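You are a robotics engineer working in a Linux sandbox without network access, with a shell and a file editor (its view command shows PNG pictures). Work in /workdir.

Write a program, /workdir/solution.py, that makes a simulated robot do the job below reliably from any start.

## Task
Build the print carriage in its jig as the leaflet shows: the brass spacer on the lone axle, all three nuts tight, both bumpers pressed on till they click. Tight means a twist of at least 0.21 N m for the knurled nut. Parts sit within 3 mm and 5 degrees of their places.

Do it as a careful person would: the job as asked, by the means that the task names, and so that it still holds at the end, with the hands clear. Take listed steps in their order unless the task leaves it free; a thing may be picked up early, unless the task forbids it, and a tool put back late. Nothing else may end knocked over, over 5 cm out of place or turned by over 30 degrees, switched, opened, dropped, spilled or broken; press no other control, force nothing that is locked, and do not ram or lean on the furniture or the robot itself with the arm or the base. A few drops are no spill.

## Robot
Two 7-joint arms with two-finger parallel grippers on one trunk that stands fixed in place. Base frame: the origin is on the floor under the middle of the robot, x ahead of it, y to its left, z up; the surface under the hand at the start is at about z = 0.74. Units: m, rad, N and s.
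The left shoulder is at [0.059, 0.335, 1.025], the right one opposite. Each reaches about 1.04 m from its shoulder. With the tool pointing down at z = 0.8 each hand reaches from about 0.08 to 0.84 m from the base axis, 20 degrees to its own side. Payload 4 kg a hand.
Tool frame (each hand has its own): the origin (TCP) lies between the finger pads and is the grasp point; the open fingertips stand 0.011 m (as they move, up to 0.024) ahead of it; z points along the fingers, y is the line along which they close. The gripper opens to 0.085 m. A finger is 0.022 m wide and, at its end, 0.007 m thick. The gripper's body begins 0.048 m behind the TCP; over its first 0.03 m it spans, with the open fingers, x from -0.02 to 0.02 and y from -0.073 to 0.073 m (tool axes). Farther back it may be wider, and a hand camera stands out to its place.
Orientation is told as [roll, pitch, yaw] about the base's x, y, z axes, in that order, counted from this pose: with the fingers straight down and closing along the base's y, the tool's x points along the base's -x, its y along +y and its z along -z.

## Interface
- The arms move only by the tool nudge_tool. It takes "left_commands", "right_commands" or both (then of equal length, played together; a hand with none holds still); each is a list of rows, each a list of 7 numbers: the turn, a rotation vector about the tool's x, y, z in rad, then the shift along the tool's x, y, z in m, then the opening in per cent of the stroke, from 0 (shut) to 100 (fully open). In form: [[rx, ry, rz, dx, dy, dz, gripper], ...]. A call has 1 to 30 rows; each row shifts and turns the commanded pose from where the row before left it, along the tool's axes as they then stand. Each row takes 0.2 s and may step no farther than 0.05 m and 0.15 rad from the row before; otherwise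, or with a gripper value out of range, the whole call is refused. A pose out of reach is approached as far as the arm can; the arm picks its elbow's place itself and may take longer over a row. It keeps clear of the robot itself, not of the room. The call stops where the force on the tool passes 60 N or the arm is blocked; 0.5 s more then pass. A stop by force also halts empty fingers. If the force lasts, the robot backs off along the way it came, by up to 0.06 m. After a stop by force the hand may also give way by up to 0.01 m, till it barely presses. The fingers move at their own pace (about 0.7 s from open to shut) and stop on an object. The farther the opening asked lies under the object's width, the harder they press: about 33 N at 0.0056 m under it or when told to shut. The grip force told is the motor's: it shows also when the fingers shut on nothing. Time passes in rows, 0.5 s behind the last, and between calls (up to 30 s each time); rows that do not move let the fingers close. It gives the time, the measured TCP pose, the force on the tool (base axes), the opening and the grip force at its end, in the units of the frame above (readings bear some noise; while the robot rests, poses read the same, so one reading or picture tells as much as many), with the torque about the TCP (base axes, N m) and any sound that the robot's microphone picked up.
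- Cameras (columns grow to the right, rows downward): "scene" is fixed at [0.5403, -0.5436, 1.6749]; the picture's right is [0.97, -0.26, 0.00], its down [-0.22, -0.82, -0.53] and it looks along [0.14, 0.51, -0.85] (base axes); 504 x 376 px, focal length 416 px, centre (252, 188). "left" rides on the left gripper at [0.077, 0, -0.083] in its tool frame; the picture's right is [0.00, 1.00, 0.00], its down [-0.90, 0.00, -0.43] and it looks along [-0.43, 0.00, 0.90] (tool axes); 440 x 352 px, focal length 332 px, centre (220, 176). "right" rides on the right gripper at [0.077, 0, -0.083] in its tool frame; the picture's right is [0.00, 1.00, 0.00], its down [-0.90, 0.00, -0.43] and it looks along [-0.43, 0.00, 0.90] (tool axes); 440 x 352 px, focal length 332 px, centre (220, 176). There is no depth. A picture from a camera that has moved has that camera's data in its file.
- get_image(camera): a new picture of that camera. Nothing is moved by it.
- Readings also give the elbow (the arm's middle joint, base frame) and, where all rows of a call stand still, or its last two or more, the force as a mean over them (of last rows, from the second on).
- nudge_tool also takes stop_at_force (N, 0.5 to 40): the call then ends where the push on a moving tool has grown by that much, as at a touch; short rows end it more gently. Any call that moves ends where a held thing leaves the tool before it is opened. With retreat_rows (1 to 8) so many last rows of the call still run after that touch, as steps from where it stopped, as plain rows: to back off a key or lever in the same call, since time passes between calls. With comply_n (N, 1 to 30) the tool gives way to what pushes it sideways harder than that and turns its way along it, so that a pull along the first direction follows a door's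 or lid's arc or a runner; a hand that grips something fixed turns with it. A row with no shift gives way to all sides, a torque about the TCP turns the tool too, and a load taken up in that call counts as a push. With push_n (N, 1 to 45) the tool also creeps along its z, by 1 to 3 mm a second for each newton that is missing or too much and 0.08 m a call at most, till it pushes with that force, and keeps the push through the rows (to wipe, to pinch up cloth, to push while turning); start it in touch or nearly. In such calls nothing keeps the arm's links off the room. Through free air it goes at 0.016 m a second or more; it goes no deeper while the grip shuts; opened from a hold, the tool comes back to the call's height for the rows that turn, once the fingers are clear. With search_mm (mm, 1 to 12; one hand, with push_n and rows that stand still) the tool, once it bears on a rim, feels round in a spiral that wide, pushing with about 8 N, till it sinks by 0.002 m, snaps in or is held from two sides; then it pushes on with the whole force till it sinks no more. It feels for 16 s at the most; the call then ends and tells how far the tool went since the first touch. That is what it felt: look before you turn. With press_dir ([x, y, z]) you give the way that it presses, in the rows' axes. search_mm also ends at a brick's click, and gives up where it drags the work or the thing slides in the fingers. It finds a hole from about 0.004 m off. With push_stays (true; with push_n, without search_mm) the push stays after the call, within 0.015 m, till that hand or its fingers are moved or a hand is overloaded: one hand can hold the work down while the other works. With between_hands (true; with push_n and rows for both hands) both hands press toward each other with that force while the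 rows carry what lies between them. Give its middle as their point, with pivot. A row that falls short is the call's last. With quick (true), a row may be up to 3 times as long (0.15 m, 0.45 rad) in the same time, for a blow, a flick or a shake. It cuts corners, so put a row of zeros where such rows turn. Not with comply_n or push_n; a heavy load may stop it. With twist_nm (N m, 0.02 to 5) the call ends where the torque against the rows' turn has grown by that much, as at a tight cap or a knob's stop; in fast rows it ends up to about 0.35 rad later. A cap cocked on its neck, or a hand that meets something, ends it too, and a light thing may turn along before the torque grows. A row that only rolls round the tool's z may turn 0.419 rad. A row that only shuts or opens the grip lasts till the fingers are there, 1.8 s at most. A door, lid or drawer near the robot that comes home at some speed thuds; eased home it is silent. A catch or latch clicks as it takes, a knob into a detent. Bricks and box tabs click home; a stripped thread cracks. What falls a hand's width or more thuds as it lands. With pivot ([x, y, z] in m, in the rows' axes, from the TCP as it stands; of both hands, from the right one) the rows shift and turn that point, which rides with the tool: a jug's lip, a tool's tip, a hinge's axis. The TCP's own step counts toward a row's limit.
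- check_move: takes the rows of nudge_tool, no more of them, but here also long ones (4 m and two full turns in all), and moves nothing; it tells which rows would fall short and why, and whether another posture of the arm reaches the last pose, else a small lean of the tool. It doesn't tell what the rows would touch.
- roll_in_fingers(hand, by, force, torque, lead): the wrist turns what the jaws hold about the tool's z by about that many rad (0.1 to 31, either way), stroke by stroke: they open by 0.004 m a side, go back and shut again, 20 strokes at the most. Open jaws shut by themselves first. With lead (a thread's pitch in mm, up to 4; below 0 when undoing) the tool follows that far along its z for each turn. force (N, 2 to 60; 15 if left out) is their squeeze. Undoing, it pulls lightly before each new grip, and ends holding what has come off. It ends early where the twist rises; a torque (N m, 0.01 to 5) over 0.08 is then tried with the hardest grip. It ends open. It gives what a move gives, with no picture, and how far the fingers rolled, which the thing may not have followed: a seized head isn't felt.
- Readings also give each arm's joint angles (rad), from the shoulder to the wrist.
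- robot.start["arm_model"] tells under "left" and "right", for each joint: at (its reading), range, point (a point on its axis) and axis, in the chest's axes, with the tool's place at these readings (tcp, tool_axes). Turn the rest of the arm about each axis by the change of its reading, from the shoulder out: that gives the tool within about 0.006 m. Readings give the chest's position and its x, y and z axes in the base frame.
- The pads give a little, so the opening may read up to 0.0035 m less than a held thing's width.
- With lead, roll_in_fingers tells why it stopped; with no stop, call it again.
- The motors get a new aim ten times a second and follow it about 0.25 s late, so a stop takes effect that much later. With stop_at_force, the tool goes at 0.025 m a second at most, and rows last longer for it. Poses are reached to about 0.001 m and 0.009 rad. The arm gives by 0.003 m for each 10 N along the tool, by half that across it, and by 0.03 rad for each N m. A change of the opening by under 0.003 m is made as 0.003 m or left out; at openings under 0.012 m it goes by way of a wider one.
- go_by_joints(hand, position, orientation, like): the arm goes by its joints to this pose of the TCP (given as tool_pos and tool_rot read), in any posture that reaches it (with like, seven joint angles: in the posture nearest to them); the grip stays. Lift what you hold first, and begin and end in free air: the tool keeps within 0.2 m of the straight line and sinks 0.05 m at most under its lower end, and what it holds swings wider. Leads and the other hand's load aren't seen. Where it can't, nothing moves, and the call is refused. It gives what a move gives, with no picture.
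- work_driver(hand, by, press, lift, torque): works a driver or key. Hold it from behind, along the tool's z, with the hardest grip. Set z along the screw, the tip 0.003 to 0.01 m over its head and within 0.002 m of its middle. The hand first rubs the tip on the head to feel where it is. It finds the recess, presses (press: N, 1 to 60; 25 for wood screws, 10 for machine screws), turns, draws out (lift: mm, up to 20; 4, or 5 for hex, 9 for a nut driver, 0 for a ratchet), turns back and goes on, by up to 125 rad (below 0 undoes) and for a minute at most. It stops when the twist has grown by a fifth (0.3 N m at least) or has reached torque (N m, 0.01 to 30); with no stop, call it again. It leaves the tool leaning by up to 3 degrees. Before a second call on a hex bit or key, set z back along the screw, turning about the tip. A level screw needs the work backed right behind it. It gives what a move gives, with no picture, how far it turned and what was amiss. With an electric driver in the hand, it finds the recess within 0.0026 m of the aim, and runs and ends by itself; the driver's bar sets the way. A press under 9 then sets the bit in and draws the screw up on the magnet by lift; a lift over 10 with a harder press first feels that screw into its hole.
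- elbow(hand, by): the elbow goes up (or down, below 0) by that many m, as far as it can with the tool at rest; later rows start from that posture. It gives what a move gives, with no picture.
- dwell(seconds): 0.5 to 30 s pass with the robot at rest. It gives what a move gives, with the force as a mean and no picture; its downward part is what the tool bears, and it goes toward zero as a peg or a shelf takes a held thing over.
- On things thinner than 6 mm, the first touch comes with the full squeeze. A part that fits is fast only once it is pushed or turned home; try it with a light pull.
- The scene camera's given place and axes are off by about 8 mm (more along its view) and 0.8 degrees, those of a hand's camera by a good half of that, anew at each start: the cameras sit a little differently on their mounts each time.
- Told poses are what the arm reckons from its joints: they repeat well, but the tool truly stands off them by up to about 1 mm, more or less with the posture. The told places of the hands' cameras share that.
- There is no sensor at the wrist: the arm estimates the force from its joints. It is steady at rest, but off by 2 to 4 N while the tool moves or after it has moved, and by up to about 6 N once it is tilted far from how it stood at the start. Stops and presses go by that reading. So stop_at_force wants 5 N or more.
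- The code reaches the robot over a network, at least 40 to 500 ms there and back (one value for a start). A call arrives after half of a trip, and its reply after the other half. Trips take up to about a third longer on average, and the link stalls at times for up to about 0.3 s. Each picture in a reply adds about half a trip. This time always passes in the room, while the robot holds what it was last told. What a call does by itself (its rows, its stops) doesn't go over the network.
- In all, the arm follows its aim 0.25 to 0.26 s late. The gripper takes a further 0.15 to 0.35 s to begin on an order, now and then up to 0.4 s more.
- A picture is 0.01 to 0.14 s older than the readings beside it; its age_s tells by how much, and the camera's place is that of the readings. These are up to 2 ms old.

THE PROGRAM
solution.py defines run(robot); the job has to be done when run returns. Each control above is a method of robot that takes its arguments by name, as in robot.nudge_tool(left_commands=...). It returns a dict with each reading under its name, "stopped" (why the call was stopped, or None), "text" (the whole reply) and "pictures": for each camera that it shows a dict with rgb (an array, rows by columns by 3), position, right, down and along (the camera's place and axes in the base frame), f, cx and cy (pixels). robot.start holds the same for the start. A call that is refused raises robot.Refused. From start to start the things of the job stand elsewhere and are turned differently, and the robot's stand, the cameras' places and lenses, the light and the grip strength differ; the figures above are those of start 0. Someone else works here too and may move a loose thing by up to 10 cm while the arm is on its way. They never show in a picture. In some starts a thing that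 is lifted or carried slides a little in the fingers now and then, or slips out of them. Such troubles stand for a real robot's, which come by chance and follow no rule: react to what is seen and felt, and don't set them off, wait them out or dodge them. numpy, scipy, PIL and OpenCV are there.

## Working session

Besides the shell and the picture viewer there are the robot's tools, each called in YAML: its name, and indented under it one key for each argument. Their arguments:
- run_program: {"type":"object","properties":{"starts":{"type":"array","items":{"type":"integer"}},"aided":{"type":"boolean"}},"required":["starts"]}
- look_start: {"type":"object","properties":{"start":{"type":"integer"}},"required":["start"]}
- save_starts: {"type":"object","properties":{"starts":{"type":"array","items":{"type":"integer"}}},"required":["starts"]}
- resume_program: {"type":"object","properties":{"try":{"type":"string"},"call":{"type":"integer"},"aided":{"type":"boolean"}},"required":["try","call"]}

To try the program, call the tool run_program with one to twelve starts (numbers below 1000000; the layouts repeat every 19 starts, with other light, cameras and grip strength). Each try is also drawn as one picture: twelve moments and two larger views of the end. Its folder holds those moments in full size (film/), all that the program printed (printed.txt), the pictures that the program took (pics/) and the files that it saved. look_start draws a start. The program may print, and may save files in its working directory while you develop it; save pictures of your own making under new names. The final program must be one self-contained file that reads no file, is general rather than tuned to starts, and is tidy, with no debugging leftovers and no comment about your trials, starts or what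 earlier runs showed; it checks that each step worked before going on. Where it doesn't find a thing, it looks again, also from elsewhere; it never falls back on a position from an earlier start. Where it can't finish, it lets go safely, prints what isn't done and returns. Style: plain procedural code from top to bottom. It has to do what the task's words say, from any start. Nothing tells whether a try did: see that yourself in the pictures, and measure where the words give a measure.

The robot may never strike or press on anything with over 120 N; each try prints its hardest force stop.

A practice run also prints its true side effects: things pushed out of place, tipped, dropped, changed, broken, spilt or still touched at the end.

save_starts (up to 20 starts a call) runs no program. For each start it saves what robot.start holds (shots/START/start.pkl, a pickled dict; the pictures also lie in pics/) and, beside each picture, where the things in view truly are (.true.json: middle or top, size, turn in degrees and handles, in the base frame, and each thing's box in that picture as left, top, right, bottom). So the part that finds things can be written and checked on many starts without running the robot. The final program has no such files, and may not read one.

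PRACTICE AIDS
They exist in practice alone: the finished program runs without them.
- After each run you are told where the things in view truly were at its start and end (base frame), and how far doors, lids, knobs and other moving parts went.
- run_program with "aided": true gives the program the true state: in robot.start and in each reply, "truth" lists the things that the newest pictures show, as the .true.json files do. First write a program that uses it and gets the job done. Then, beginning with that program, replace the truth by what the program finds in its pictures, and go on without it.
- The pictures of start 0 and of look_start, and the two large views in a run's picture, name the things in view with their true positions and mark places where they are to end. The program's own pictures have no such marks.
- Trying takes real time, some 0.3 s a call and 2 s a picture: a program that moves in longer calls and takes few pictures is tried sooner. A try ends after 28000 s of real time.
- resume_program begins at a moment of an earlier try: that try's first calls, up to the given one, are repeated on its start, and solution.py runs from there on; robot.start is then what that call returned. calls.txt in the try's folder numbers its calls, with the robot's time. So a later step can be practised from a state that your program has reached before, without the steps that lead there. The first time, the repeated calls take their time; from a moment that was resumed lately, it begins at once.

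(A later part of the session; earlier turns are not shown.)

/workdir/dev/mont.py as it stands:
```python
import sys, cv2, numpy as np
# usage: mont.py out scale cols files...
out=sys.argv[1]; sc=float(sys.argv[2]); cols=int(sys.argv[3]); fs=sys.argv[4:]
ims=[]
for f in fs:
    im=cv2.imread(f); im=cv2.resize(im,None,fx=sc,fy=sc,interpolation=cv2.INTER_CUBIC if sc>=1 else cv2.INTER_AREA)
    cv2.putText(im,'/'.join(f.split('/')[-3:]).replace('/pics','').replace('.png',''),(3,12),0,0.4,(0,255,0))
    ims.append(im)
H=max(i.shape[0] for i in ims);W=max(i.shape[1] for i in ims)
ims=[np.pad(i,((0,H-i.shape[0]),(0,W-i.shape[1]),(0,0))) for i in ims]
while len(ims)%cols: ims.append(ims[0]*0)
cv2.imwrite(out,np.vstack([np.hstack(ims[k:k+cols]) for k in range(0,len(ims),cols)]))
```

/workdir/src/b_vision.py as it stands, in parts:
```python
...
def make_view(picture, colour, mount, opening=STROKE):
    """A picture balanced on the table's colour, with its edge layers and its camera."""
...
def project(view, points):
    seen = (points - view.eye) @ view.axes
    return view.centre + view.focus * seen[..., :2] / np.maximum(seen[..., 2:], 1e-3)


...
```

```bash
cd /workdir; cat src/b_vision.py
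```

```text
# ---------------------------------------------------------------- geometry

def turned(points, yaw):
    """Points or vectors (x, y, z) turned about the vertical."""
    return np.asarray(points) @ Rotation.from_euler("z", yaw).as_matrix().T


def placed(points, pose):
    """Points of a thing's own frame in the base frame."""
    return turned(points, pose[3]) + pose[:3]


def relative(points, pose):
    """Points of the base frame in a thing's own frame."""
    return turned(np.asarray(points) - pose[:3], -pose[3])


def wrapped(angle, period=2 * np.pi):
    return (angle + period / 2) % period - period / 2


def box_distance(points, half_x, half_y):
    return np.linalg.norm(np.maximum(abs(points[..., :2]) - [half_x, half_y], 0), axis=-1)


# ---------------------------------------------------------------- outlines
# An outline has one row for each edge point: the point, the direction in which
# its layer falls off, the layer, and the side from which the edge is seen.

def ring(centre, z, radius, falls, layer, side=ANY_SIDE, count=28):
    angle = np.arange(count) * 2 * np.pi / count
    outward = np.c_[np.cos(angle), np.sin(angle), np.zeros(count)]
    return np.c_[np.r_[centre, z] + radius * outward, falls * outward, np.tile([layer, side], (count, 1))]


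def polygon(corners, z, layer, side):
    rows = []
    for a, b in zip(np.array(corners), np.roll(corners, -1, axis=0)):
        length = np.linalg.norm(b - a)
        along = (b - a) / length
        for share in np.linspace(0.0025, length - 0.0025, max(5, int(length / 0.005))):
            rows.append([*(a + share * along), z, along[1], -along[0], 0, layer, side])
    return np.array(rows)


def outline(kind):
    middle = (0.0, 0.0)
    if kind == "plate":
        x, y = PLATE_HALF
        return np.vstack([polygon([(x, -y), (x, y), (-x, y), (-x, -y)], -0.001, BLUE, FROM_BEHIND),
                          *[ring(screw, 0.0007, 0.004, -1, BLUE, count=16) for screw in SCREWS],
                          *[ring(axle, AXLE_TOP, 0.003, 1, STEEL, count=16) for axle in AXLES],
                          *[ring(peg, PEG_TOP, 0.0043, 1, STEEL, count=16) for peg in PEGS]])
    top = HEIGHT[kind]
    if kind == "yoke":
        return np.vstack([polygon(YOKE_CORNERS, top, YELLOW, FROM_BEHIND),
                          polygon(YOKE_CORNERS, 0.0, YELLOW, FROM_FRONT),
                          *[ring(axle, top, 0.0045, -1, YELLOW, FROM_BEHIND) for axle in AXLES]])
    if kind == "bumper":
        return np.vstack([ring(middle, 0.0165, 0.0112, 1, ORANGE, FROM_BEHIND, 48),
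                          ring(middle, 0.0, 0.0115, 1, ORANGE, FROM_FRONT, 48)])
    if kind == "brass spacer":
        corners = [0.0133 * np.array([np.cos(a), np.sin(a)]) for a in (np.arange(6) + 0.5) * np.pi / 3]
        return np.vstack([ring(middle, top, 0.0068, -1, YELLOW), polygon(corners, top - 0.001, YELLOW, FROM_BEHIND)])
    if kind == "wheel":
        return np.vstack([ring(middle, top, 0.0097, -1, ORANGE), ring(middle, top, 0.012, 1, ORANGE),
                          ring(middle, top - 0.002, 0.0218, 1, HUE, FROM_BEHIND, 48),
                          ring(middle, 0.002, 0.0218, 1, HUE, FROM_FRONT)])
    if kind == "round spacer":
        return np.vstack([ring(middle, top, 0.0071, -1, STEEL), ring(middle, top, 0.0102, 1, STEEL, FROM_FRONT),
                          ring(middle, top, 0.0104, 1, HUE, FROM_BEHIND, 48)])
    return np.vstack([ring(middle, top, 0.004, -1, STEEL), ring(middle, top - 0.001, 0.0135, 1, HUE, FROM_BEHIND, 48)])


# ---------------------------------------------------------------- pictures

def tint(rgb):
    """How much warmer and redder than the table the pixels are, and how bright against it."""
    level = np.log((np.maximum(rgb, 0) + 6) / (TABLE_COLOUR + 6))
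    return level[..., 0] - level[..., 2], level[..., 0] - level[..., 1], np.exp(level[..., 1])


def table_colour(pictures, guess):
    """The table's colour in these pictures, found from a guess at it."""
    pixels = np.vstack([cv2.blur(picture["rgb"], (5, 5))[::4, ::4].reshape(-1, 3) for picture in pictures])
    for tolerance in (0.15, 0.12, 0.1):
        warmth, redness, brightness = tint(pixels * (TABLE_COLOUR / guess))
        alike = (abs(warmth) < tolerance) & (abs(redness) < tolerance) & (brightness > 0.45)
        if alike.mean() > 0.08:
            guess = np.median(pixels[alike], axis=0)
    return guess


def make_view(picture, colour, mount, opening=STROKE):
    """A picture balanced on the table's colour, with its edge layers and its camera."""
    rgb = (picture["rgb"] * (TABLE_COLOUR / table_colour([picture], colour))).astype(np.float32)
    rgb = cv2.GaussianBlur(rgb, (0, 0), 0.7)
    red, green, blue = rgb.transpose(2, 0, 1)
    axes = Rotation.from_matrix(np.array([picture["right"], picture["down"], picture["along"]]).T).as_matrix()
    tool_axes = axes @ CAMERA_AXES.T
    layers = np.stack([rgb.min(axis=2), green - blue, red - green, blue - red, blue - red])
    view = SimpleNamespace(rgb=rgb, layers=layers,
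                           focus=picture["f"], centre=np.array([picture["cx"], picture["cy"]]) - 0.5,
                           told_eye=np.array(picture["position"]), told_axes=axes, opening=opening,
                           tool_axes=tool_axes, tcp=picture["position"] - tool_axes @ CAMERA_PLACE)
    return mounted(view, mount)


def mounted(view, mount):
    """The view with its camera shifted and turned on the mount."""
    eye = view.told_eye + view.told_axes @ mount[:3]
    axes = view.told_axes @ Rotation.from_rotvec(mount[3:]).as_matrix()
    return SimpleNamespace(**{**vars(view), "eye": eye, "axes": axes})


def project(view, points):
    seen = (points - view.eye) @ view.axes
    return view.centre + view.focus * seen[..., :2] / np.maximum(seen[..., 2:], 1e-3)


def tip_lead(opening):
    """How far the fingertips stand ahead of the TCP."""
    return np.interp(opening, [0.021, 0.030, 0.044, 0.051, 0.070, STROKE], [0.024, 0.0236, 0.022, 0.0206, 0.016, 0.0107])


def in_sight(view, points):
    """Whether the points are inside the picture and not behind a finger."""
    pixel = project(view, points)
    seen = ((pixel > 1) & (pixel < np.array(view.rgb.shape[1::-1]) - 2)).all(axis=-1)
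    eye = (view.eye - view.tcp) @ view.tool_axes
    ray = (points - view.eye) @ view.tool_axes
    for x in (0.013, 0.004, -0.004, -0.013):
        share = (x - eye[0]) / np.minimum(ray[..., 0], -1e-6)
        y, z = eye[1] + share * ray[..., 1], eye[2] + share * ray[..., 2]
        seen &= (share > 1) | (abs(y) < view.opening / 2 - 0.002) | (z > tip_lead(view.opening) + 0.002)
    return seen


def grid(centre, half, cell):
    """A square of level points round a centre, with rows along x and columns along y."""
    steps = np.arange(-half, half + cell / 2, cell)
    return np.stack(np.meshgrid(steps, steps, [0.0], indexing="ij"), axis=-1)[:, :, 0] + centre


def colours(view, points):
    """Masks over a grid of points: what is in sight there, and what it looks like."""
    rgb = cv2.remap(view.rgb, project(view, points).astype(np.float32), None, cv2.INTER_LINEAR)
    warmth, redness, brightness = tint(rgb)
    seen = in_sight(view, points)
    masks = {"table": (abs(warmth) < 0.2) & (brightness > 0.4),
             "steel": (warmth < -0.24) & (warmth > -0.9) & (brightness > 0.45),
             "black": (warmth < -0.15) & (warmth > -0.9) & (brightness < 0.6),
             "yellow": (warmth > 0.3) & (redness < 0.35),
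             "orange": (warmth > 0.4) & (redness >= 0.35),
             "blue": warmth < -1.1}
    return {"seen": seen, **{name: mask & seen for name, mask in masks.items()}}


# ---------------------------------------------------------------- measuring

def sample(view, pixels, layer):
    layer = np.broadcast_to(layer, pixels.shape[:-1])
    return ndimage.map_coordinates(view.layers, [layer, pixels[..., 1], pixels[..., 0]], order=1, mode="nearest")


def contrast(view, before, after, layer):
    fall = sample(view, before, layer) - sample(view, after, layer)
    return np.where(layer == HUE, abs(fall), fall)


def facing(view, edges, pose):
    """The rows of an outline that this view can show."""
    points, falls = placed(edges[:, :3], pose), turned(edges[:, 3:6], pose[3])
    shown = edges[:, 7] * np.sum((points - view.eye) * falls, axis=1) >= 0
    return edges[shown & in_sight(view, points)]


def best_shift(view, edges, pose, shifts):
    """Of the given shifts of a pose, the one that lays the outline best on the picture."""
    points = placed(edges[:, :3], pose) + shifts[:, None]
    step = 0.0012 * turned(edges[:, 3:6], pose[3])
    fall = contrast(view, project(view, points - step), project(view, points + step), edges[:, 6])
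    return shifts[np.clip(fall, -20, 45).sum(axis=1).argmax()]


def measure_edges(view, edges, pose, span):
    """The edge points that show within a span of the outline: own place, pixel and normal."""
    points, falls = placed(edges[:, :3], pose), turned(edges[:, 3:6], pose[3])
    track = project(view, points[:, None] + np.linspace(-span, span, 25)[:, None] * falls[:, None])
    along = project(view, points + 1e-4 * np.cross([0, 0, 1], falls)) - project(view, points)
    normal = along[:, ::-1] * [1, -1] / np.linalg.norm(along, axis=1, keepdims=True)
    normal *= np.sign(np.sum(normal * (track[:, -1] - track[:, 0]), axis=1))[:, None]
    fall = contrast(view, track - normal[:, None], track + normal[:, None], edges[:, 6:7])
    row, peak = np.arange(len(edges)), fall.argmax(axis=1)
    near = np.linalg.norm(track - track[row, peak][:, None], axis=2) < 2.5
    weight = np.maximum(fall - 0.6 * fall[row, peak][:, None], 0) * near + 1e-9
    pixel = (weight[..., None] * track).sum(axis=1) / weight.sum(axis=1)[:, None]
    found = (fall[row, peak] > 9) & (peak > 0) & (peak < 24)
    return edges[found, :3], pixel[found], normal[found]


def misfit(view, measured, pose):
    points, pixel, normal = measured
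    return np.sum((project(view, placed(points, pose)) - pixel) * normal, axis=1)


def solve(errors, start):
    return least_squares(errors, start, loss="cauchy", f_scale=0.5, x_scale=0.001, max_nfev=25).x


def locate(view, kind, guess, within, doubt=(0.01, 0.01, 1e-5, 0.1)):
    """A thing's pose near a guess, and the share of its outline that bears it out."""
    edges = facing(view, outline(kind), guess)
    if len(edges) < 16:
        return np.array(guess), 0.0
    pose = guess + np.r_[best_shift(view, edges, guess, grid(0.0, within, 0.001).reshape(-1, 3)), 0]
    for span in (0.004 if kind == "yoke" else 0.002, 0.002, 0.0015):
        measured = measure_edges(view, edges, pose, span)
        start = pose
        pose = solve(lambda new: np.r_[misfit(view, measured, new), 0.3 * (new - start) / doubt], start)
    return pose, np.sum(abs(misfit(view, measured, pose)) < 1.0) / len(edges)


def calibrate(views, plate):
    """The camera's mount and the plate's pose, from several views of the plate."""
    shifts = np.vstack([grid([0, 0, z], 0.02, 0.002).reshape(-1, 3) for z in (-0.01, -0.005, 0, 0.005, 0.01)])
    measures = []
    for view in views:
        edges = facing(view, outline("plate"), plate)
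        pose = plate + np.r_[best_shift(view, edges[edges[:, 6] == BLUE], plate, shifts), 0]
        pose, _ = locate(view, "plate", pose, 0.002, (0.01, 0.01, 0.01, 0.1))
        measures.append(measure_edges(view, facing(view, outline("plate"), pose), pose, 0.002))

    def errors(values):
        misfits = [misfit(mounted(view, values[:6]), measured, plate + np.insert(values[6:], 2, 0))
                   for view, measured in zip(views, measures)]
        return np.r_[np.concatenate(misfits), values[3:6] * 300]

    values = least_squares(errors, np.zeros(9), loss="soft_l1", x_scale=0.001).x
    for span in (0.002, 0.0015):
        pose = plate + np.insert(values[6:], 2, 0)
        edges = [facing(mounted(view, values[:6]), outline("plate"), pose) for view in views]
        measures = [measure_edges(mounted(view, values[:6]), rows, pose, span) for view, rows in zip(views, edges)]
        values = solve(errors, values)
    share = np.sum(abs(errors(values)) < 1.0) / sum(map(len, edges))
    return values[:6], plate + np.insert(values[6:], 2, 0), share


# ---------------------------------------------------------------- finding

def ground_grid(view, z, half, cell):
    """A grid of points at a height, round the place that the camera looks at."""
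    centre = view.eye + view.axes[:, 2] * (z - view.eye[2]) / view.axes[2, 2]
    return grid(centre, half, cell)


def spot_plate(view):
    """The plate's pose if the whole of it shows, else None. The screws tell its ends apart."""
    points = ground_grid(view, PLATE_TOP, 0.5, 0.002)
    blue = ndimage.binary_opening(colours(view, points)["blue"], iterations=2)
    labels, count = ndimage.label(blue)
    for label in range(1, count + 1):
        cells = (points[labels == label][:, :2] * 1000).astype(np.float32)
        (x, y), sides, angle = cv2.minAreaRect(cells)
        if np.allclose(sorted(sides), 2000 * np.array(PLATE_HALF), atol=14) and 4 * len(cells) > 0.7 * np.prod(sides):
            yaw = np.radians(angle) + (0 if sides[0] < sides[1] else np.pi / 2)
            fits = [locate(view, "plate", np.array([x / 1000, y / 1000, PLATE_TOP, wrapped(yaw + turn)]),
                           0.008, (0.01, 0.01, 0.01, 0.1)) for turn in (0, np.pi)]
            return max(fits, key=lambda fit: fit[1])[0] * [1, 1, 0, 1] + [0, 0, PLATE_TOP, 0]
    return None


def ring_mean(mask, inner, outer):
    radius = np.hypot(*np.mgrid[-outer:outer + 1, -outer:outer + 1])
    kernel = ((radius >= inner) & (radius <= outer)).astype(np.float32)
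    return cv2.filter2D(mask.astype(np.float32), -1, kernel / kernel.sum(), borderType=cv2.BORDER_CONSTANT)


def spot_round_parts(view, points, masks):
    """Guesses at the round parts: a ring of the part's colour with bare table round it."""
    patterns = {"brass spacer": ("yellow", 7, 11, 17, 21), "round spacer": ("steel", 7, 10, 13, 17),
                "wheel": ("black", 16, 20, 26, 30), "bumper": ("orange", 0, 9, 17, 21), "nut": ("steel", 6, 13, 18, 22)}
    for kind, (colour, inner, outer, near, far) in patterns.items():
        own, bare = ring_mean(masks[colour], inner, outer), ring_mean(masks["table"], near, far)
        score = cv2.GaussianBlur(own + 0.3 * bare, (0, 0), 2.5)
        peaks = (own > 0.6) & (bare > 0.45) & (score == cv2.dilate(score, np.ones((13, 13), np.uint8)))
        for point in points[peaks]:
            height = TABLE + HEIGHT[kind] * (0.5 if kind == "bumper" else 1.0)
            x, y, _ = view.eye + (point - view.eye) * (height - view.eye[2]) / (point[2] - view.eye[2])
            yield kind, np.array([x, y, TABLE, 0.0])


def yoke_distance(points):
    """How far points of the yoke's own frame lie outside it, seen from above."""
    return np.minimum(box_distance(points - [0.034, 0, 0], 0.014, 0.074),
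                      box_distance(points - [-0.016, 0, 0], 0.036, 0.014))


def spot_yoke(view, points, masks):
    """Guesses at the yoke: a large yellow patch, and the turn that covers most of it."""
    labels, count = ndimage.label(masks["yellow"])
    areas = np.bincount(labels.ravel())
    for label in np.flatnonzero((areas > 2500) & (areas < 9000)):
        patch = points[labels == label][::5]
        patch = view.eye + (patch - view.eye) * (TABLE + 0.005 - view.eye[2]) / (patch[0, 2] - view.eye[2])
        middle = np.r_[patch.mean(axis=0)[:2], TABLE]
        poses = [np.r_[middle - turned([0.0176, 0, 0], yaw), yaw] for yaw in np.radians(np.arange(-180, 180, 2))]
        yield "yoke", min(poses, key=lambda pose: yoke_distance(relative(patch, pose)).sum())


def hexagon_yaw(view, pose):
    """The turn of the brass spacer, from where its corners stand out."""
    yaws = np.radians(np.arange(-30, 30, 3))
    corners = facing(view, ring((0.0, 0.0), 0.011, 0.0126, 1, YELLOW, FROM_BEHIND, 120), pose * [1, 1, 1, 0])
    brass = sample(view, project(view, corners[:, :3] + pose[:3]), YELLOW)
    angle = np.arctan2(corners[:, 1], corners[:, 0])
    return yaws[np.argmin(np.cos(6 * (angle - yaws[:, None])) @ (brass - brass.mean()))]


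def spot_parts(view):
    """The parts that stand on the table in this view, each with its kind, pose and trust."""
    points = ground_grid(view, TABLE + 0.015, 0.3, 0.001)
    masks = colours(view, points)
    fits = []
    for kind, guess in [*spot_round_parts(view, points, masks), *spot_yoke(view, points, masks)]:
        pose, trust = locate(view, kind, guess, 0.006)
        if kind == "brass spacer" and trust > 0.3:
            pose, trust = locate(view, kind, np.r_[pose[:3], hexagon_yaw(view, pose)], 0.001)
        if trust > 0.65 or kind == "yoke":
            fits.append(SimpleNamespace(kind=kind, pose=pose, trust=trust))
    parts = []
    for fit in sorted(fits, key=lambda fit: -fit.trust):
        if all(np.linalg.norm((fit.pose - part.pose)[:2]) > 0.02 for part in parts):
            parts.append(fit)
    return parts
```

```bash
cd /workdir; cat dev/collect.py; cat dev/t_v2.py; cat dev/t_v3.py; cat dev/t_v1.py
```

```text
import numpy as np, pickle
from scipy.spatial.transform import Rotation
DOWN=np.diag([-1.0,1.0,-1.0]); SIDE={'left':1,'right':-1}
S={}; AIM={}; LOG=[]
def rotation(p): return Rotation.from_euler('ZY',[p[3],-p[4]]).as_matrix()@DOWN
def shoulder(h): return np.array([.06,.33*SIDE[h],1.0247])
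def move(h,goal):
    goal=np.array(goal,float); d=goal-AIM[h]; n=int(max(1,np.ceil(np.linalg.norm(d[:3])/.045),np.ceil((abs(d[3])+abs(d[4]))/.145)))
    P=np.linspace(AIM[h],goal,n+1)
    rows=[[*Rotation.from_matrix(rotation(a).T@rotation(b)).as_rotvec().tolist(),*(rotation(a).T@(b-a)[:3]).tolist(),100] for a,b in zip(P,P[1:])]+[[0]*6+[100]]
    for k in range(0,len(rows),30): S['r']=S['robot'].nudge_tool(**{h+'_commands':rows[k:k+30]})
    AIM[h]=goal; r=S['r']
    print(h,np.round(goal,3),np.round((r[h+'_tool_pos']-goal[:3])*1000,1),r[h+'_tool_rot'],r[h+'_joint angles'],r['stopped'],r['clock'])
def polar(h,r,a,z,tw):
    s=SIDE[h]; return np.r_[shoulder(h)[:2]+r*np.array([np.cos(a),s*np.sin(a)]),z,s*(a+tw),0]
def home(h):
    p=polar(h,.34,.35,1.0,.6)
    S['r']=r=S['robot'].go_by_joints(hand=h,position=p[:3].tolist(),orientation=[0,0,p[3]],like=[-.6,.15,-.4,1.95,.1,1.05,2.2]); AIM[h]=p
    print('home',h,r[h+'_tool_pos'],r[h+'_tool_rot'],r[h+'_joint angles'],r['clock'])
def shot(h,tag):
    r=S['robot'].get_image(camera=h); LOG.append(dict(tag=tag,hand=h,pic=r['pictures'][h],truth=r.get('truth')))
def run(robot):
    S['robot']=robot
    for h in SIDE: home(h)
    shot('scene','scene')
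    T=robot.start['truth']; C=np.array([t for t in T if t['name']=='carriage plate'][0]['centre'][:2])
    for h,s in SIDE.items():
        for r,a in ((.3,.15),(.36,-.75),(.58,-.62),(.56,-.1),(.54,.3)):
            move(h,polar(h,r,a,.98,.25)); shot(h,'survey')
        d=C-shoulder(h)[:2]; L=np.linalg.norm(d); a=np.arctan2(d[1],d[0])*s
        for dr,da,z,tw in ((-.02,-.04,.93,.3),(-.02,.04,.87,.3),(0,0,.89,1.8),(0,0,.89,3.2)):
            move(h,polar(h,min(L+dr,.68),a+da,z,tw)); shot(h,'cal')
        move(h,polar(h,.34,.35,1.0,.6))
    pickle.dump(dict(log=LOG,truth=robot.start['truth']),open('log.pkl','wb'))
    print('\n'*3000)
import sys,pickle,time; sys.path.insert(0,'dev')
from vis import *
np.set_printoptions(suppress=True,linewidth=200)
NAME={'round wheel spacer':'round spacer','hex wheel spacer':'brass spacer','guide wheel':'wheel','knurled nut':'nut','end bumper':'bumper','wheel yoke':'yoke'}
CAL=pickle.load(open('dev/cal.pkl','rb'))
good={};bad=[];miss=[];tiles=[];seen={};n=0;t0=time.time()
def tile(v,c):
    u=project(v,c).astype(int).clip(0,[439,351]); tiles.append(cv2.resize(np.pad(v.rgb,((30,30),(30,30),(0,0)))[u[1]:u[1]+60,u[0]:u[0]+60].clip(0,255).astype(np.uint8),None,fx=3,fy=3))
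for (r,h),(col,m,pl) in CAL.items():
    D=pickle.load(open(f'runs/{r}/log.pkl','rb')); T=[(NAME[t['name']],np.array(t['centre']),np.radians(t['yaw'])) for t in D['truth'] if t['name'] in NAME]
    for i,l in enumerate([l for l in D['log'] if l['hand']==h]):
        v=make_view(l['pic'],col,m); hit=set(); n+=1
        for f in spot_parts(v):
            k=f.kind; d=[np.hypot(*(c[:2]-f.pose[:2])) for _,c,_ in T]; j=int(np.argmin(d))
            if d[j]<.008 and T[j][0]==k:
                dy=wrapped(f.pose[3]-T[j][2]-np.pi/2,{'yoke':2*np.pi,'brass spacer':np.pi/3}.get(k,1e-9))
                good.setdefault(k,[]).append((f.trust,d[j]*1000,np.degrees(dy))); hit.add(j); seen.setdefault(r,set()).add(j)
            else: bad.append(f'{r} {h} {i} {k}/{T[j][0]} {d[j]*1000:.0f} {f.trust:.2f}'); tile(v,f.pose[:3]+[0,0,.01])
        for j,(k,c,_) in enumerate(T):
            if j not in hit and k!='yoke' and in_sight(v,ring(c[:2],c[2],.025,1,0)[:,:3]).all():
                miss.append(f'{r} {h} {i} {k}'); tile(v,c)
for k,g in good.items(): print(k,len(g),np.percentile(g,[0,10,50,90,100],axis=0).round(2).T.tolist())
print(len(bad),bad[:30]); print(len(miss),miss[:30]); print({r:len(s) for r,s in seen.items()},(time.time()-t0)/n)
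if tiles:
    while len(tiles)%10: tiles.append(tiles[0]*0)
    cv2.imwrite('dev/a.png',np.vstack([np.hstack(tiles[k:k+10]) for k in range(0,len(tiles),10)])[:,:,::-1])
# per edge group: radial residual (mm) in close views, after the fit
import sys,pickle,time; sys.path.insert(0,'dev')
from vis import *
np.set_printoptions(suppress=True,linewidth=200)
NAME={'round wheel spacer':'round spacer','hex wheel spacer':'brass spacer','guide wheel':'wheel','knurled nut':'nut','end bumper':'bumper','wheel yoke':'yoke'}
M=pickle.load(open('dev/mounts.pkl','rb')); G={}; E={}
def groups(v,k,pose,G):
    ed=facing(v,outline(k),pose); key=np.c_[np.hypot(*ed[:,:2].T).round(4)*(k not in('yoke','brass spacer')),ed[:,2].round(4),ed[:,6:],(np.hypot(*ed[:,:2].T)<.007)*(k=='brass spacer')]
    for u in np.unique(key,axis=0):
        e=ed[(key==u).all(1)]; m=measure_edges(v,e,pose,.002)
        if len(m[0])<3: G.setdefault((k,tuple(u.tolist())),[]).append((np.nan,0)); continue
        e2=np.array([e[np.argmin(abs(e[:,:3]-p).sum(1))] for p in m[0]])
        r0=misfit(v,m,pose); r1=misfit(v,(m[0]+.001*e2[:,3:6],m[1],m[2]),pose)
        G.setdefault((k,tuple(u.tolist())),[]).append((np.median(-r0/(r1-r0)),np.sum(abs(r0)<1)/len(e)))
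def report(G):
    for k in sorted(G): a=np.array(G[k]); print(k,len(a),'along fall mm',np.nanpercentile(a[:,0],[10,50,90]).round(2),'share',np.percentile(a[:,1],[10,50]).round(2))
if __name__=='__main__':
  for s in (9,12,5,8):
    D=pickle.load(open(f'runs/008_start{s}/log.pkl','rb')); T=[(NAME[t['name']],np.array(t['centre']),np.radians(t['yaw'])) for t in D['truth'] if t['name'] in NAME]
    for l in D['log']:
        if l['tag'] not in NAME: continue
        v=make_view(l['pic'],M[s,l['hand']][1],M[s,l['hand']][0])
        for f in spot_parts(v):
            d=[np.hypot(*(c[:2]-f.pose[:2])) for _,c,_ in T]; j=int(np.argmin(d))
            if np.hypot(*(f.pose[:2]-v.tcp[:2]))>.06: continue
            if T[j][0]!=f.kind: print('wrong',s,f.kind,T[j][0]); continue
            groups(v,f.kind,f.pose,G); E.setdefault(f.kind,[]).append([*(relative(f.pose[:3],np.r_[T[j][1],0])[:2]*1000),f.trust])
            if f.kind in('yoke','brass spacer'): print(f.kind,np.degrees(wrapped(f.pose[3]-T[j][2]-np.pi/2,2*np.pi if f.kind=='yoke' else np.pi/3)).round(1),round(f.trust,2))
  report(G)
  for k,e in E.items(): print(k,len(e),np.mean(e,0).round(2),np.std(e,0).round(2),np.min(e,0).round(2))
import sys,pickle,time; sys.path.insert(0,'dev')
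from vis import *
np.set_printoptions(suppress=True,linewidth=200)
RUNS=['010_start0','010_start7','010_start12','010_start21','010_start28','010_start48','009_start16']
CAL={}
for r in RUNS:
    D=pickle.load(open(f'runs/{r}/log.pkl','rb')); C=np.array([t for t in D['truth'] if 'plate' in t['name']][0]['centre'][:2])
    sc=D['log'][0]['pic']; t=time.time()
    p=spot_plate(make_view(sc,TABLE_COLOUR,np.zeros(6),10.0)); print(r,'scene',None if p is None else ((p-[*C,PLATE_TOP,0])*1000).round(1),round(time.time()-t,2))
    for h in SIDE:
        L=[l for l in D['log'] if l['hand']==h]
        col=table_colour([l['pic'] for l in L[:5]],TABLE_COLOUR)
        ps=[spot_plate(make_view(l['pic'],col,np.zeros(6))) for l in L]
        print('  ',h,col,[None if p is None else ((p-[*C,PLATE_TOP,0])*1000).round()[[0,1,3]].tolist() for p in ps])
        t=time.time(); g=[p for p in ps if p is not None][0]
        m,pl,sh=calibrate([make_view(l['pic'],col,np.zeros(6)) for l in L[5:]],g)
        print('      ',(m*1000).round(1),((pl-[*C,PLATE_TOP,0])*1000).round(1),round(sh,2),round(time.time()-t,2)); CAL[r,h]=(col,m,pl)
pickle.dump(CAL,open('dev/cal.pkl','wb'))
```

View /workdir/start0/pics/000_scene.png

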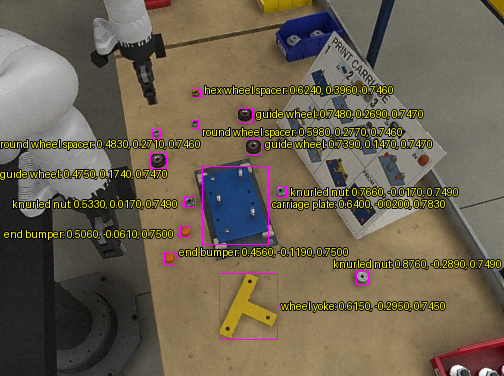

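```bash
cd /workdir; ls start0/pics shots/0 runs/010_start0 runs/010_start0/pics | head -60; python3 -c "
import json,glob
f=glob.glob('shots/0/*scene*.true.json')+glob.glob('shots/0/pics/*scene*.true.json')+glob.glob('pics/*.true.json')
print(f[:3])
d=json.load(open(f[0]))
for t in (d if isinstance(d,list) else d['things']): print(t)
"
```

```text
runs/010_start0:
calls.txt
film
film.png
log.pkl
pics
printed.txt
solution.py

runs/010_start0/pics:
000_left.json
000_left.png
000_right.json
000_right.png
000_scene.json
000_scene.png
004_scene.json
004_scene.png
006_left.json
006_left.png
008_left.json
008_left.png
011_left.json
011_left.png
013_left.json
013_left.png
015_left.json
015_left.png
018_left.json
018_left.png
020_left.json
020_left.png
022_left.json
022_left.png
025_left.json
025_left.png
029_right.json
029_right.png
031_right.json
031_right.png
033_right.json
033_right.png
036_right.json
036_right.png
038_right.json
038_right.png
041_right.json
041_right.png
043_right.json
043_right.png
045_right.json
045_right.png
048_right.json
048_right.png

shots/0:
pics
start.pkl

start0/pics:
['shots/0/pics/000_scene.true.json']
{'name': 'round wheel spacer', 'centre': [0.598, 0.277, 0.746], 'size': [0.021, 0.021, 0.012], 'yaw': -155.0, 'tilt': 0, 'foot_top_z': [0.74, 0.752], 'box': [191, 120, 198, 128]}
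{'name': 'guide wheel', 'centre': [0.748, 0.269, 0.747], 'size': [0.044, 0.044, 0.015], 'yaw': 178.0, 'tilt': 0, 'foot_top_z': [0.74, 0.755], 'box': [237, 108, 252, 122]}
{'name': 'round wheel spacer', 'centre': [0.483, 0.271, 0.746], 'size': [0.021, 0.021, 0.012], 'yaw': -159.0, 'tilt': 0, 'foot_top_z': [0.74, 0.752], 'box': [152, 129, 160, 138]}
{'name': 'guide wheel', 'centre': [0.475, 0.174, 0.747], 'size': [0.044, 0.044, 0.015], 'yaw': -142.0, 'tilt': 0, 'foot_top_z': [0.74, 0.755], 'box': [150, 153, 166, 168]}
{'name': 'hex wheel spacer', 'centre': [0.624, 0.396, 0.746], 'size': [0.027, 0.023, 0.012], 'yaw': -141.0, 'tilt': 0, 'foot_top_z': [0.74, 0.752], 'box': [191, 89, 200, 97]}
{'name': 'guide wheel', 'centre': [0.739, 0.147, 0.747], 'size': [0.044, 0.044, 0.015], 'yaw': 34.0, 'tilt': 0, 'foot_top_z': [0.74, 0.755], 'box': [245, 139, 261, 154]}
{'name': 'wheel yoke', 'centre': [0.615, -0.295, 0.745], 'size': [0.148, 0.1, 0.01], 'yaw': 50.0, 'tilt': 0, 'foot_top_z': [0.74, 0.75], 'box': [219, 273, 277, 339]}
{'name': 'knurled nut', 'centre': [0.766, -0.017, 0.749], 'size': [0.028, 0.028, 0.018], 'yaw': 80.0, 'tilt': 0, 'foot_top_z': [0.74, 0.758], 'box': [275, 186, 286, 197]}
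{'name': 'knurled nut', 'centre': [0.533, 0.017, 0.749], 'size': [0.028, 0.028, 0.018], 'yaw': -54.0, 'tilt': 0, 'foot_top_z': [0.74, 0.758], 'box': [184, 196, 195, 207]}
{'name': 'knurled nut', 'centre': [0.876, -0.289, 0.749], 'size': [0.028, 0.028, 0.018], 'yaw': 56.0, 'tilt': 0, 'foot_top_z': [0.74, 0.758], 'box': [356, 271, 368, 284]}
{'name': 'end bumper', 'centre': [0.456, -0.119, 0.75], 'size': [0.023, 0.023, 0.02], 'yaw': -20.0, 'tilt': 0, 'foot_top_z': [0.74, 0.76], 'box': [164, 252, 175, 264]}
{'name': 'end bumper', 'centre': [0.506, -0.061, 0.75], 'size': [0.023, 0.023, 0.02], 'yaw': -159.0, 'tilt': 0, 'foot_top_z': [0.74, 0.76], 'box': [180, 226, 191, 237]}
{'name': 'carriage plate', 'centre': [0.64, -0.02, 0.783], 'size': [0.2, 0.124, 0.063], 'yaw': -90.0, 'tilt': 0, 'foot_top_z': [0.752, 0.815], 'box': [202, 166, 268, 244]}
```

```bash
cd /workdir; cat dev/lay.py | head -40; python3 - <<'E'
import json,glob,numpy as np
for s in range(19):
    T={}
    for f in glob.glob(f'shots/{s}/pics/*.true.json'):
        for t in json.load(open(f)): T[(t['name'],tuple(t['centre']))]=t
    T=list(T.values())
    P=[t for t in T if 'plate' in t['name']][0]['centre']
    parts=[t for t in T if any(k in t['name'] for k in('spacer','wheel','nut','bumper'))]
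    o=[(t['name'],np.round(np.subtract(t['centre'],P),2).tolist(),t['yaw']) for t in T if t not in parts and 'plate' not in t['name']]
    Y=[t for t in T if 'yoke' in t['name']]
    rel=np.array([np.subtract(t['centre'],P)[:2] for t in parts])
    print(s,P[:2],len(parts),'relx',rel[:,0].min().round(2),rel[:,0].max().round(2),'rely',rel[:,1].min().round(2),rel[:,1].max().round(2),[(y['centre'][:2],y['yaw']) for y in Y],o)
E
```

```text
import json, numpy as np, cv2
tiles=[]
for i in range(19):
    th={}
    for c in ('scene','left','right'):
        for t in json.load(open(f'shots/{i}/pics/000_{c}.true.json'))['things']:
            th[(t['name'],tuple(t['centre']))]=t
    th=list(th.values())
    pl=[t for t in th if t['name']=='carriage plate'][0]
    yk=[t for t in th if t['name']=='wheel yoke']
    print(i,len(th),pl['centre'],pl['yaw'],[ (y['centre'],y['yaw']) for y in yk], set(t['name'] for t in th)-{'carriage plate','end bumper','guide wheel','hex wheel spacer','knurled nut','round wheel spacer','wheel yoke'}, set(t['tilt'] for t in th))
    im=np.full((330,380,3),255,np.uint8)
    P=lambda x,y:(int(190-y*360),int(330-(x-0.1)*360))
    for t in th:
        x,y,_=t['centre']
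        col={'carriage plate':(200,80,0),'end bumper':(0,100,255),'guide wheel':(0,0,0),'hex wheel spacer':(0,180,200),'knurled nut':(0,160,0),'round wheel spacer':(150,150,150),'wheel yoke':(0,220,255)}.get(t['name'],(255,0,255))
        if t['size'][0]>0.1:
            a=np.radians(t['yaw']);u=np.array([np.cos(a),np.sin(a)]);v=np.array([-u[1],u[0]])
            pts=[P(*(np.array([x,y])+sx*u*t['size'][0]/2+sy*v*t['size'][1]/2)) for sx,sy in((1,1),(1,-1),(-1,-1),(-1,1))]
            cv2.polylines(im,[np.array(pts)],True,col,2)
        else: cv2.circle(im,P(x,y),int(t['size'][0]*180),col,-1)
    for x in (0.3,0.5,0.7,0.9): cv2.line(im,P(x,-.5),P(x,.5),(230,230,230))
    cv2.line(im,P(0.1,0),P(1,0),(230,230,230))
    cv2.putText(im,str(i),(5,20),0,0.6,(0,0,0));cv2.rectangle(im,(0,0),(379,329),(0,0,0))
    tiles.append(im)
    al=np.array([t['centre'] for t in th]); print('    ',al.min(0),al.max(0), 'rel', (al-pl['centre']).min(0).round(3), (al-pl['centre']).max(0).round(3))
tiles.append(tiles[0]*0)
cv2.imwrite('dev/lay.png',np.vstack([np.hstack(tiles[k:k+5]) for k in range(0,20,5)]))Traceback (most recent call last):
  File "<stdin>", line 5, in <module>
TypeError: string indices must be integers, not 'str'
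```

View /workdir/dev/lay.png

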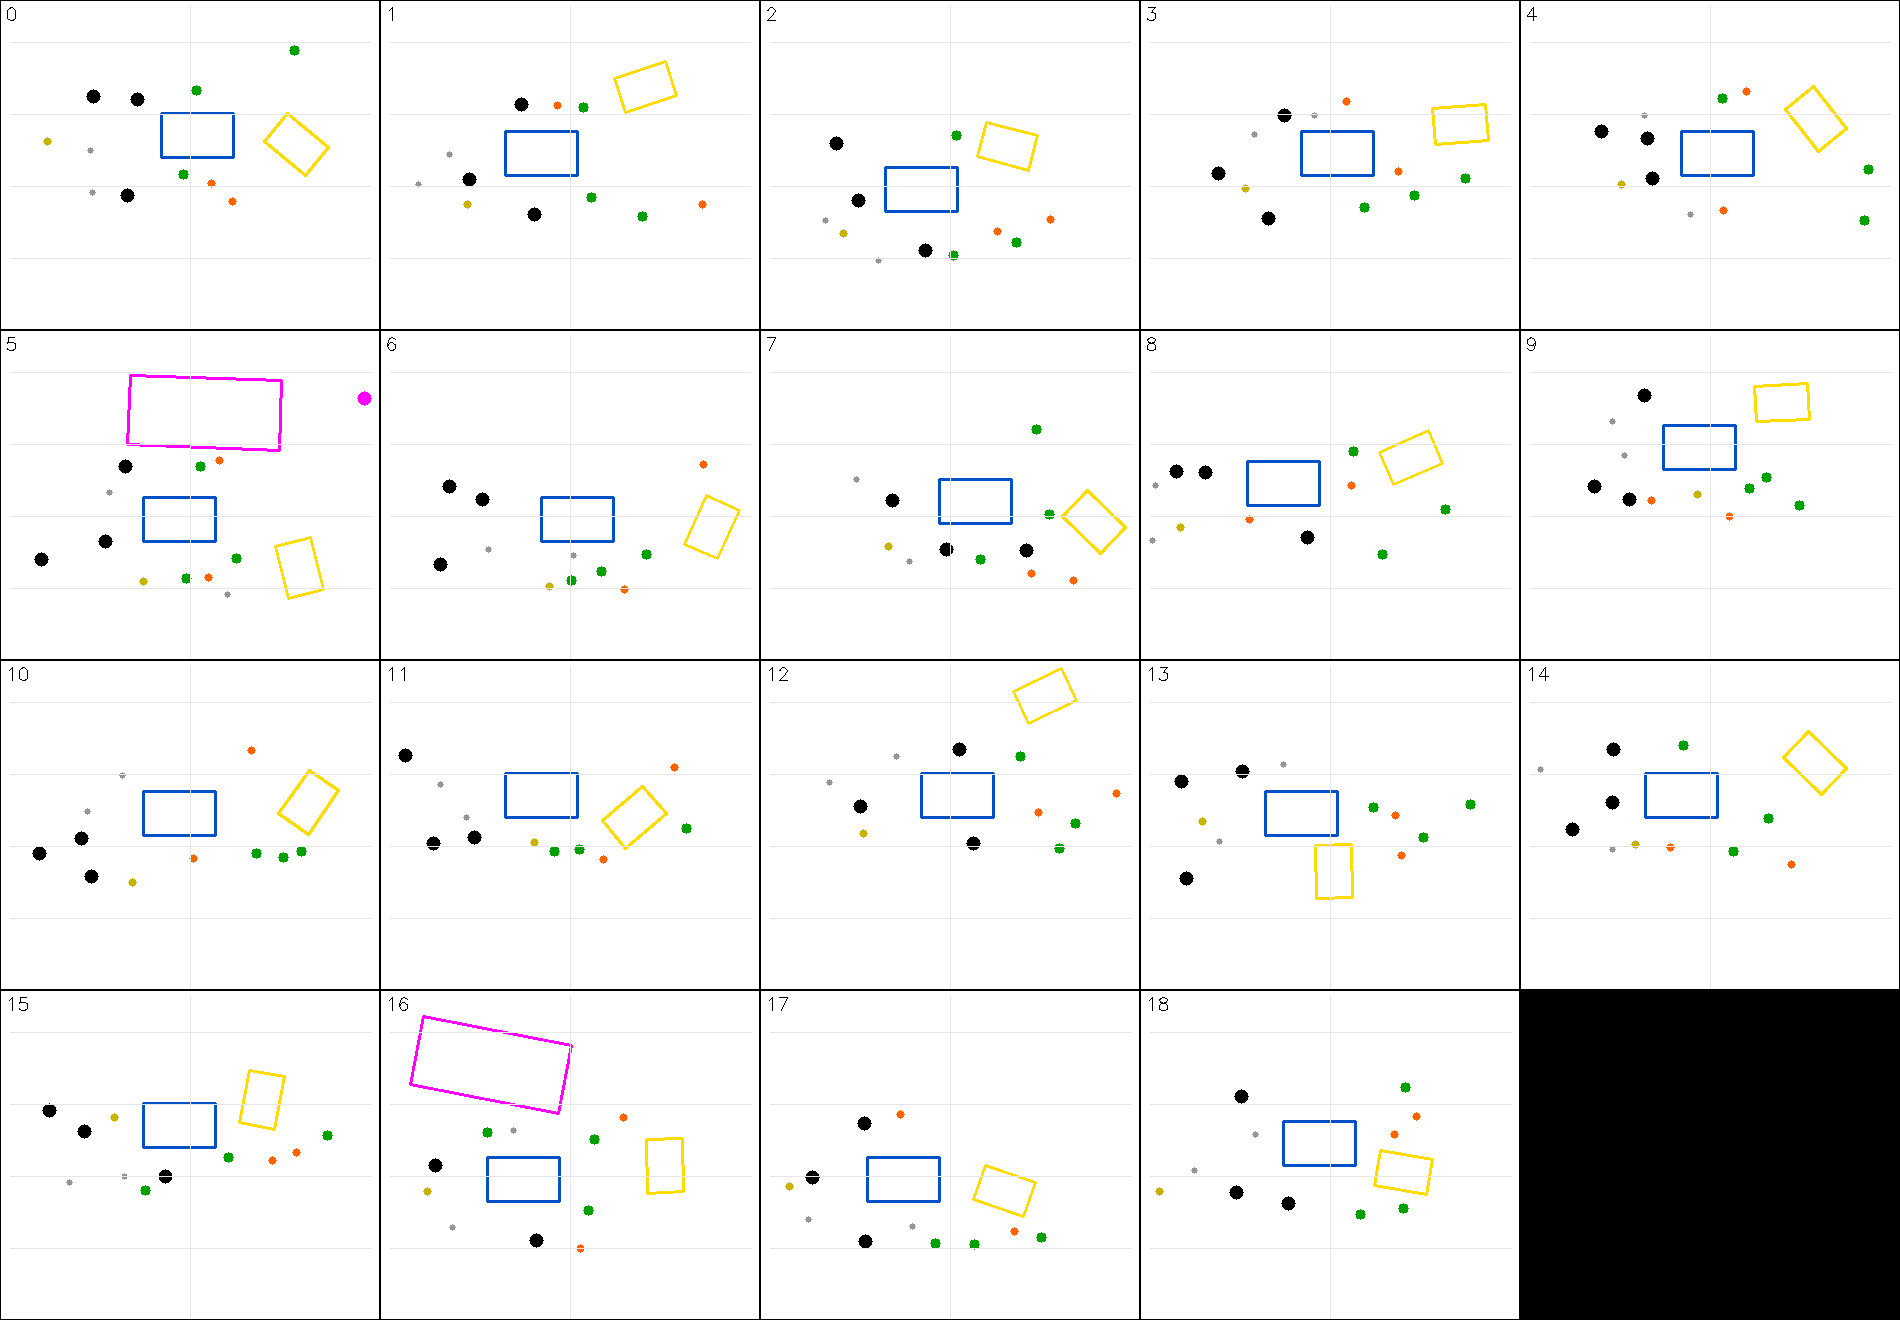

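```bash
cd /workdir; cat src/a_head.py src/b_vision.py > dev/vis.py; python3 - <<'E'
import sys,pickle; sys.path.insert(0,'dev')
from vis import *
NAME={'round wheel spacer':'round spacer','hex wheel spacer':'brass spacer','guide wheel':'wheel','knurled nut':'nut','end bumper':'bumper','wheel yoke':'yoke'}
M=pickle.load(open('dev/mounts.pkl','rb')); tiles=[]
for s in (9,12,5,8):
    D=pickle.load(open(f'runs/008_start{s}/log.pkl','rb')); T=[(NAME[t['name']],np.array(t['centre']),np.radians(t['yaw'])) for t in D['truth'] if t['name'] in NAME]
    for l in D['log']:
        if l['tag'] not in ('hex wheel spacer','guide wheel'): continue
        v=make_view(l['pic'],M[s,l['hand']][1],M[s,l['hand']][0])
        k,c,yaw=min(T,key=lambda t:np.hypot(*(t[1][:2]-v.tcp[:2])))
        u=project(v,c).astype(int); h=45 if k=='brass spacer' else 65
        im=np.pad(v.rgb,((h,h),(h,h),(0,0)))[u[1]:u[1]+2*h,u[0]:u[0]+2*h].clip(0,255).astype(np.uint8)
        tiles.append((k,cv2.resize(im,(270,270),interpolation=cv2.INTER_CUBIC)))
        print(s,k,v.tcp.round(3))
tiles=[t for k,t in sorted(tiles,key=lambda t:t[0])][:18]
while len(tiles)%6: tiles.append(tiles[0]*0)
cv2.imwrite('dev/a.png',np.vstack([np.hstack(tiles[k:k+6]) for k in range(0,len(tiles),6)])[:,:,::-1])
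E
python3 dev/mont.py dev/b.png 2 2 runs/010_start7/pics/020_left.png runs/010_start7/pics/025_left.png
```

```text
9 wheel [0.581 0.32  0.845]
12 wheel [0.608 0.249 0.846]
12 brass spacer [0.534 0.239 0.846]
5 wheel [0.638 0.178 0.827]
5 brass spacer [0.317 0.126 0.825]
8 wheel [0.502 0.033 0.899]
8 nut [0.649 0.11  0.899]
```

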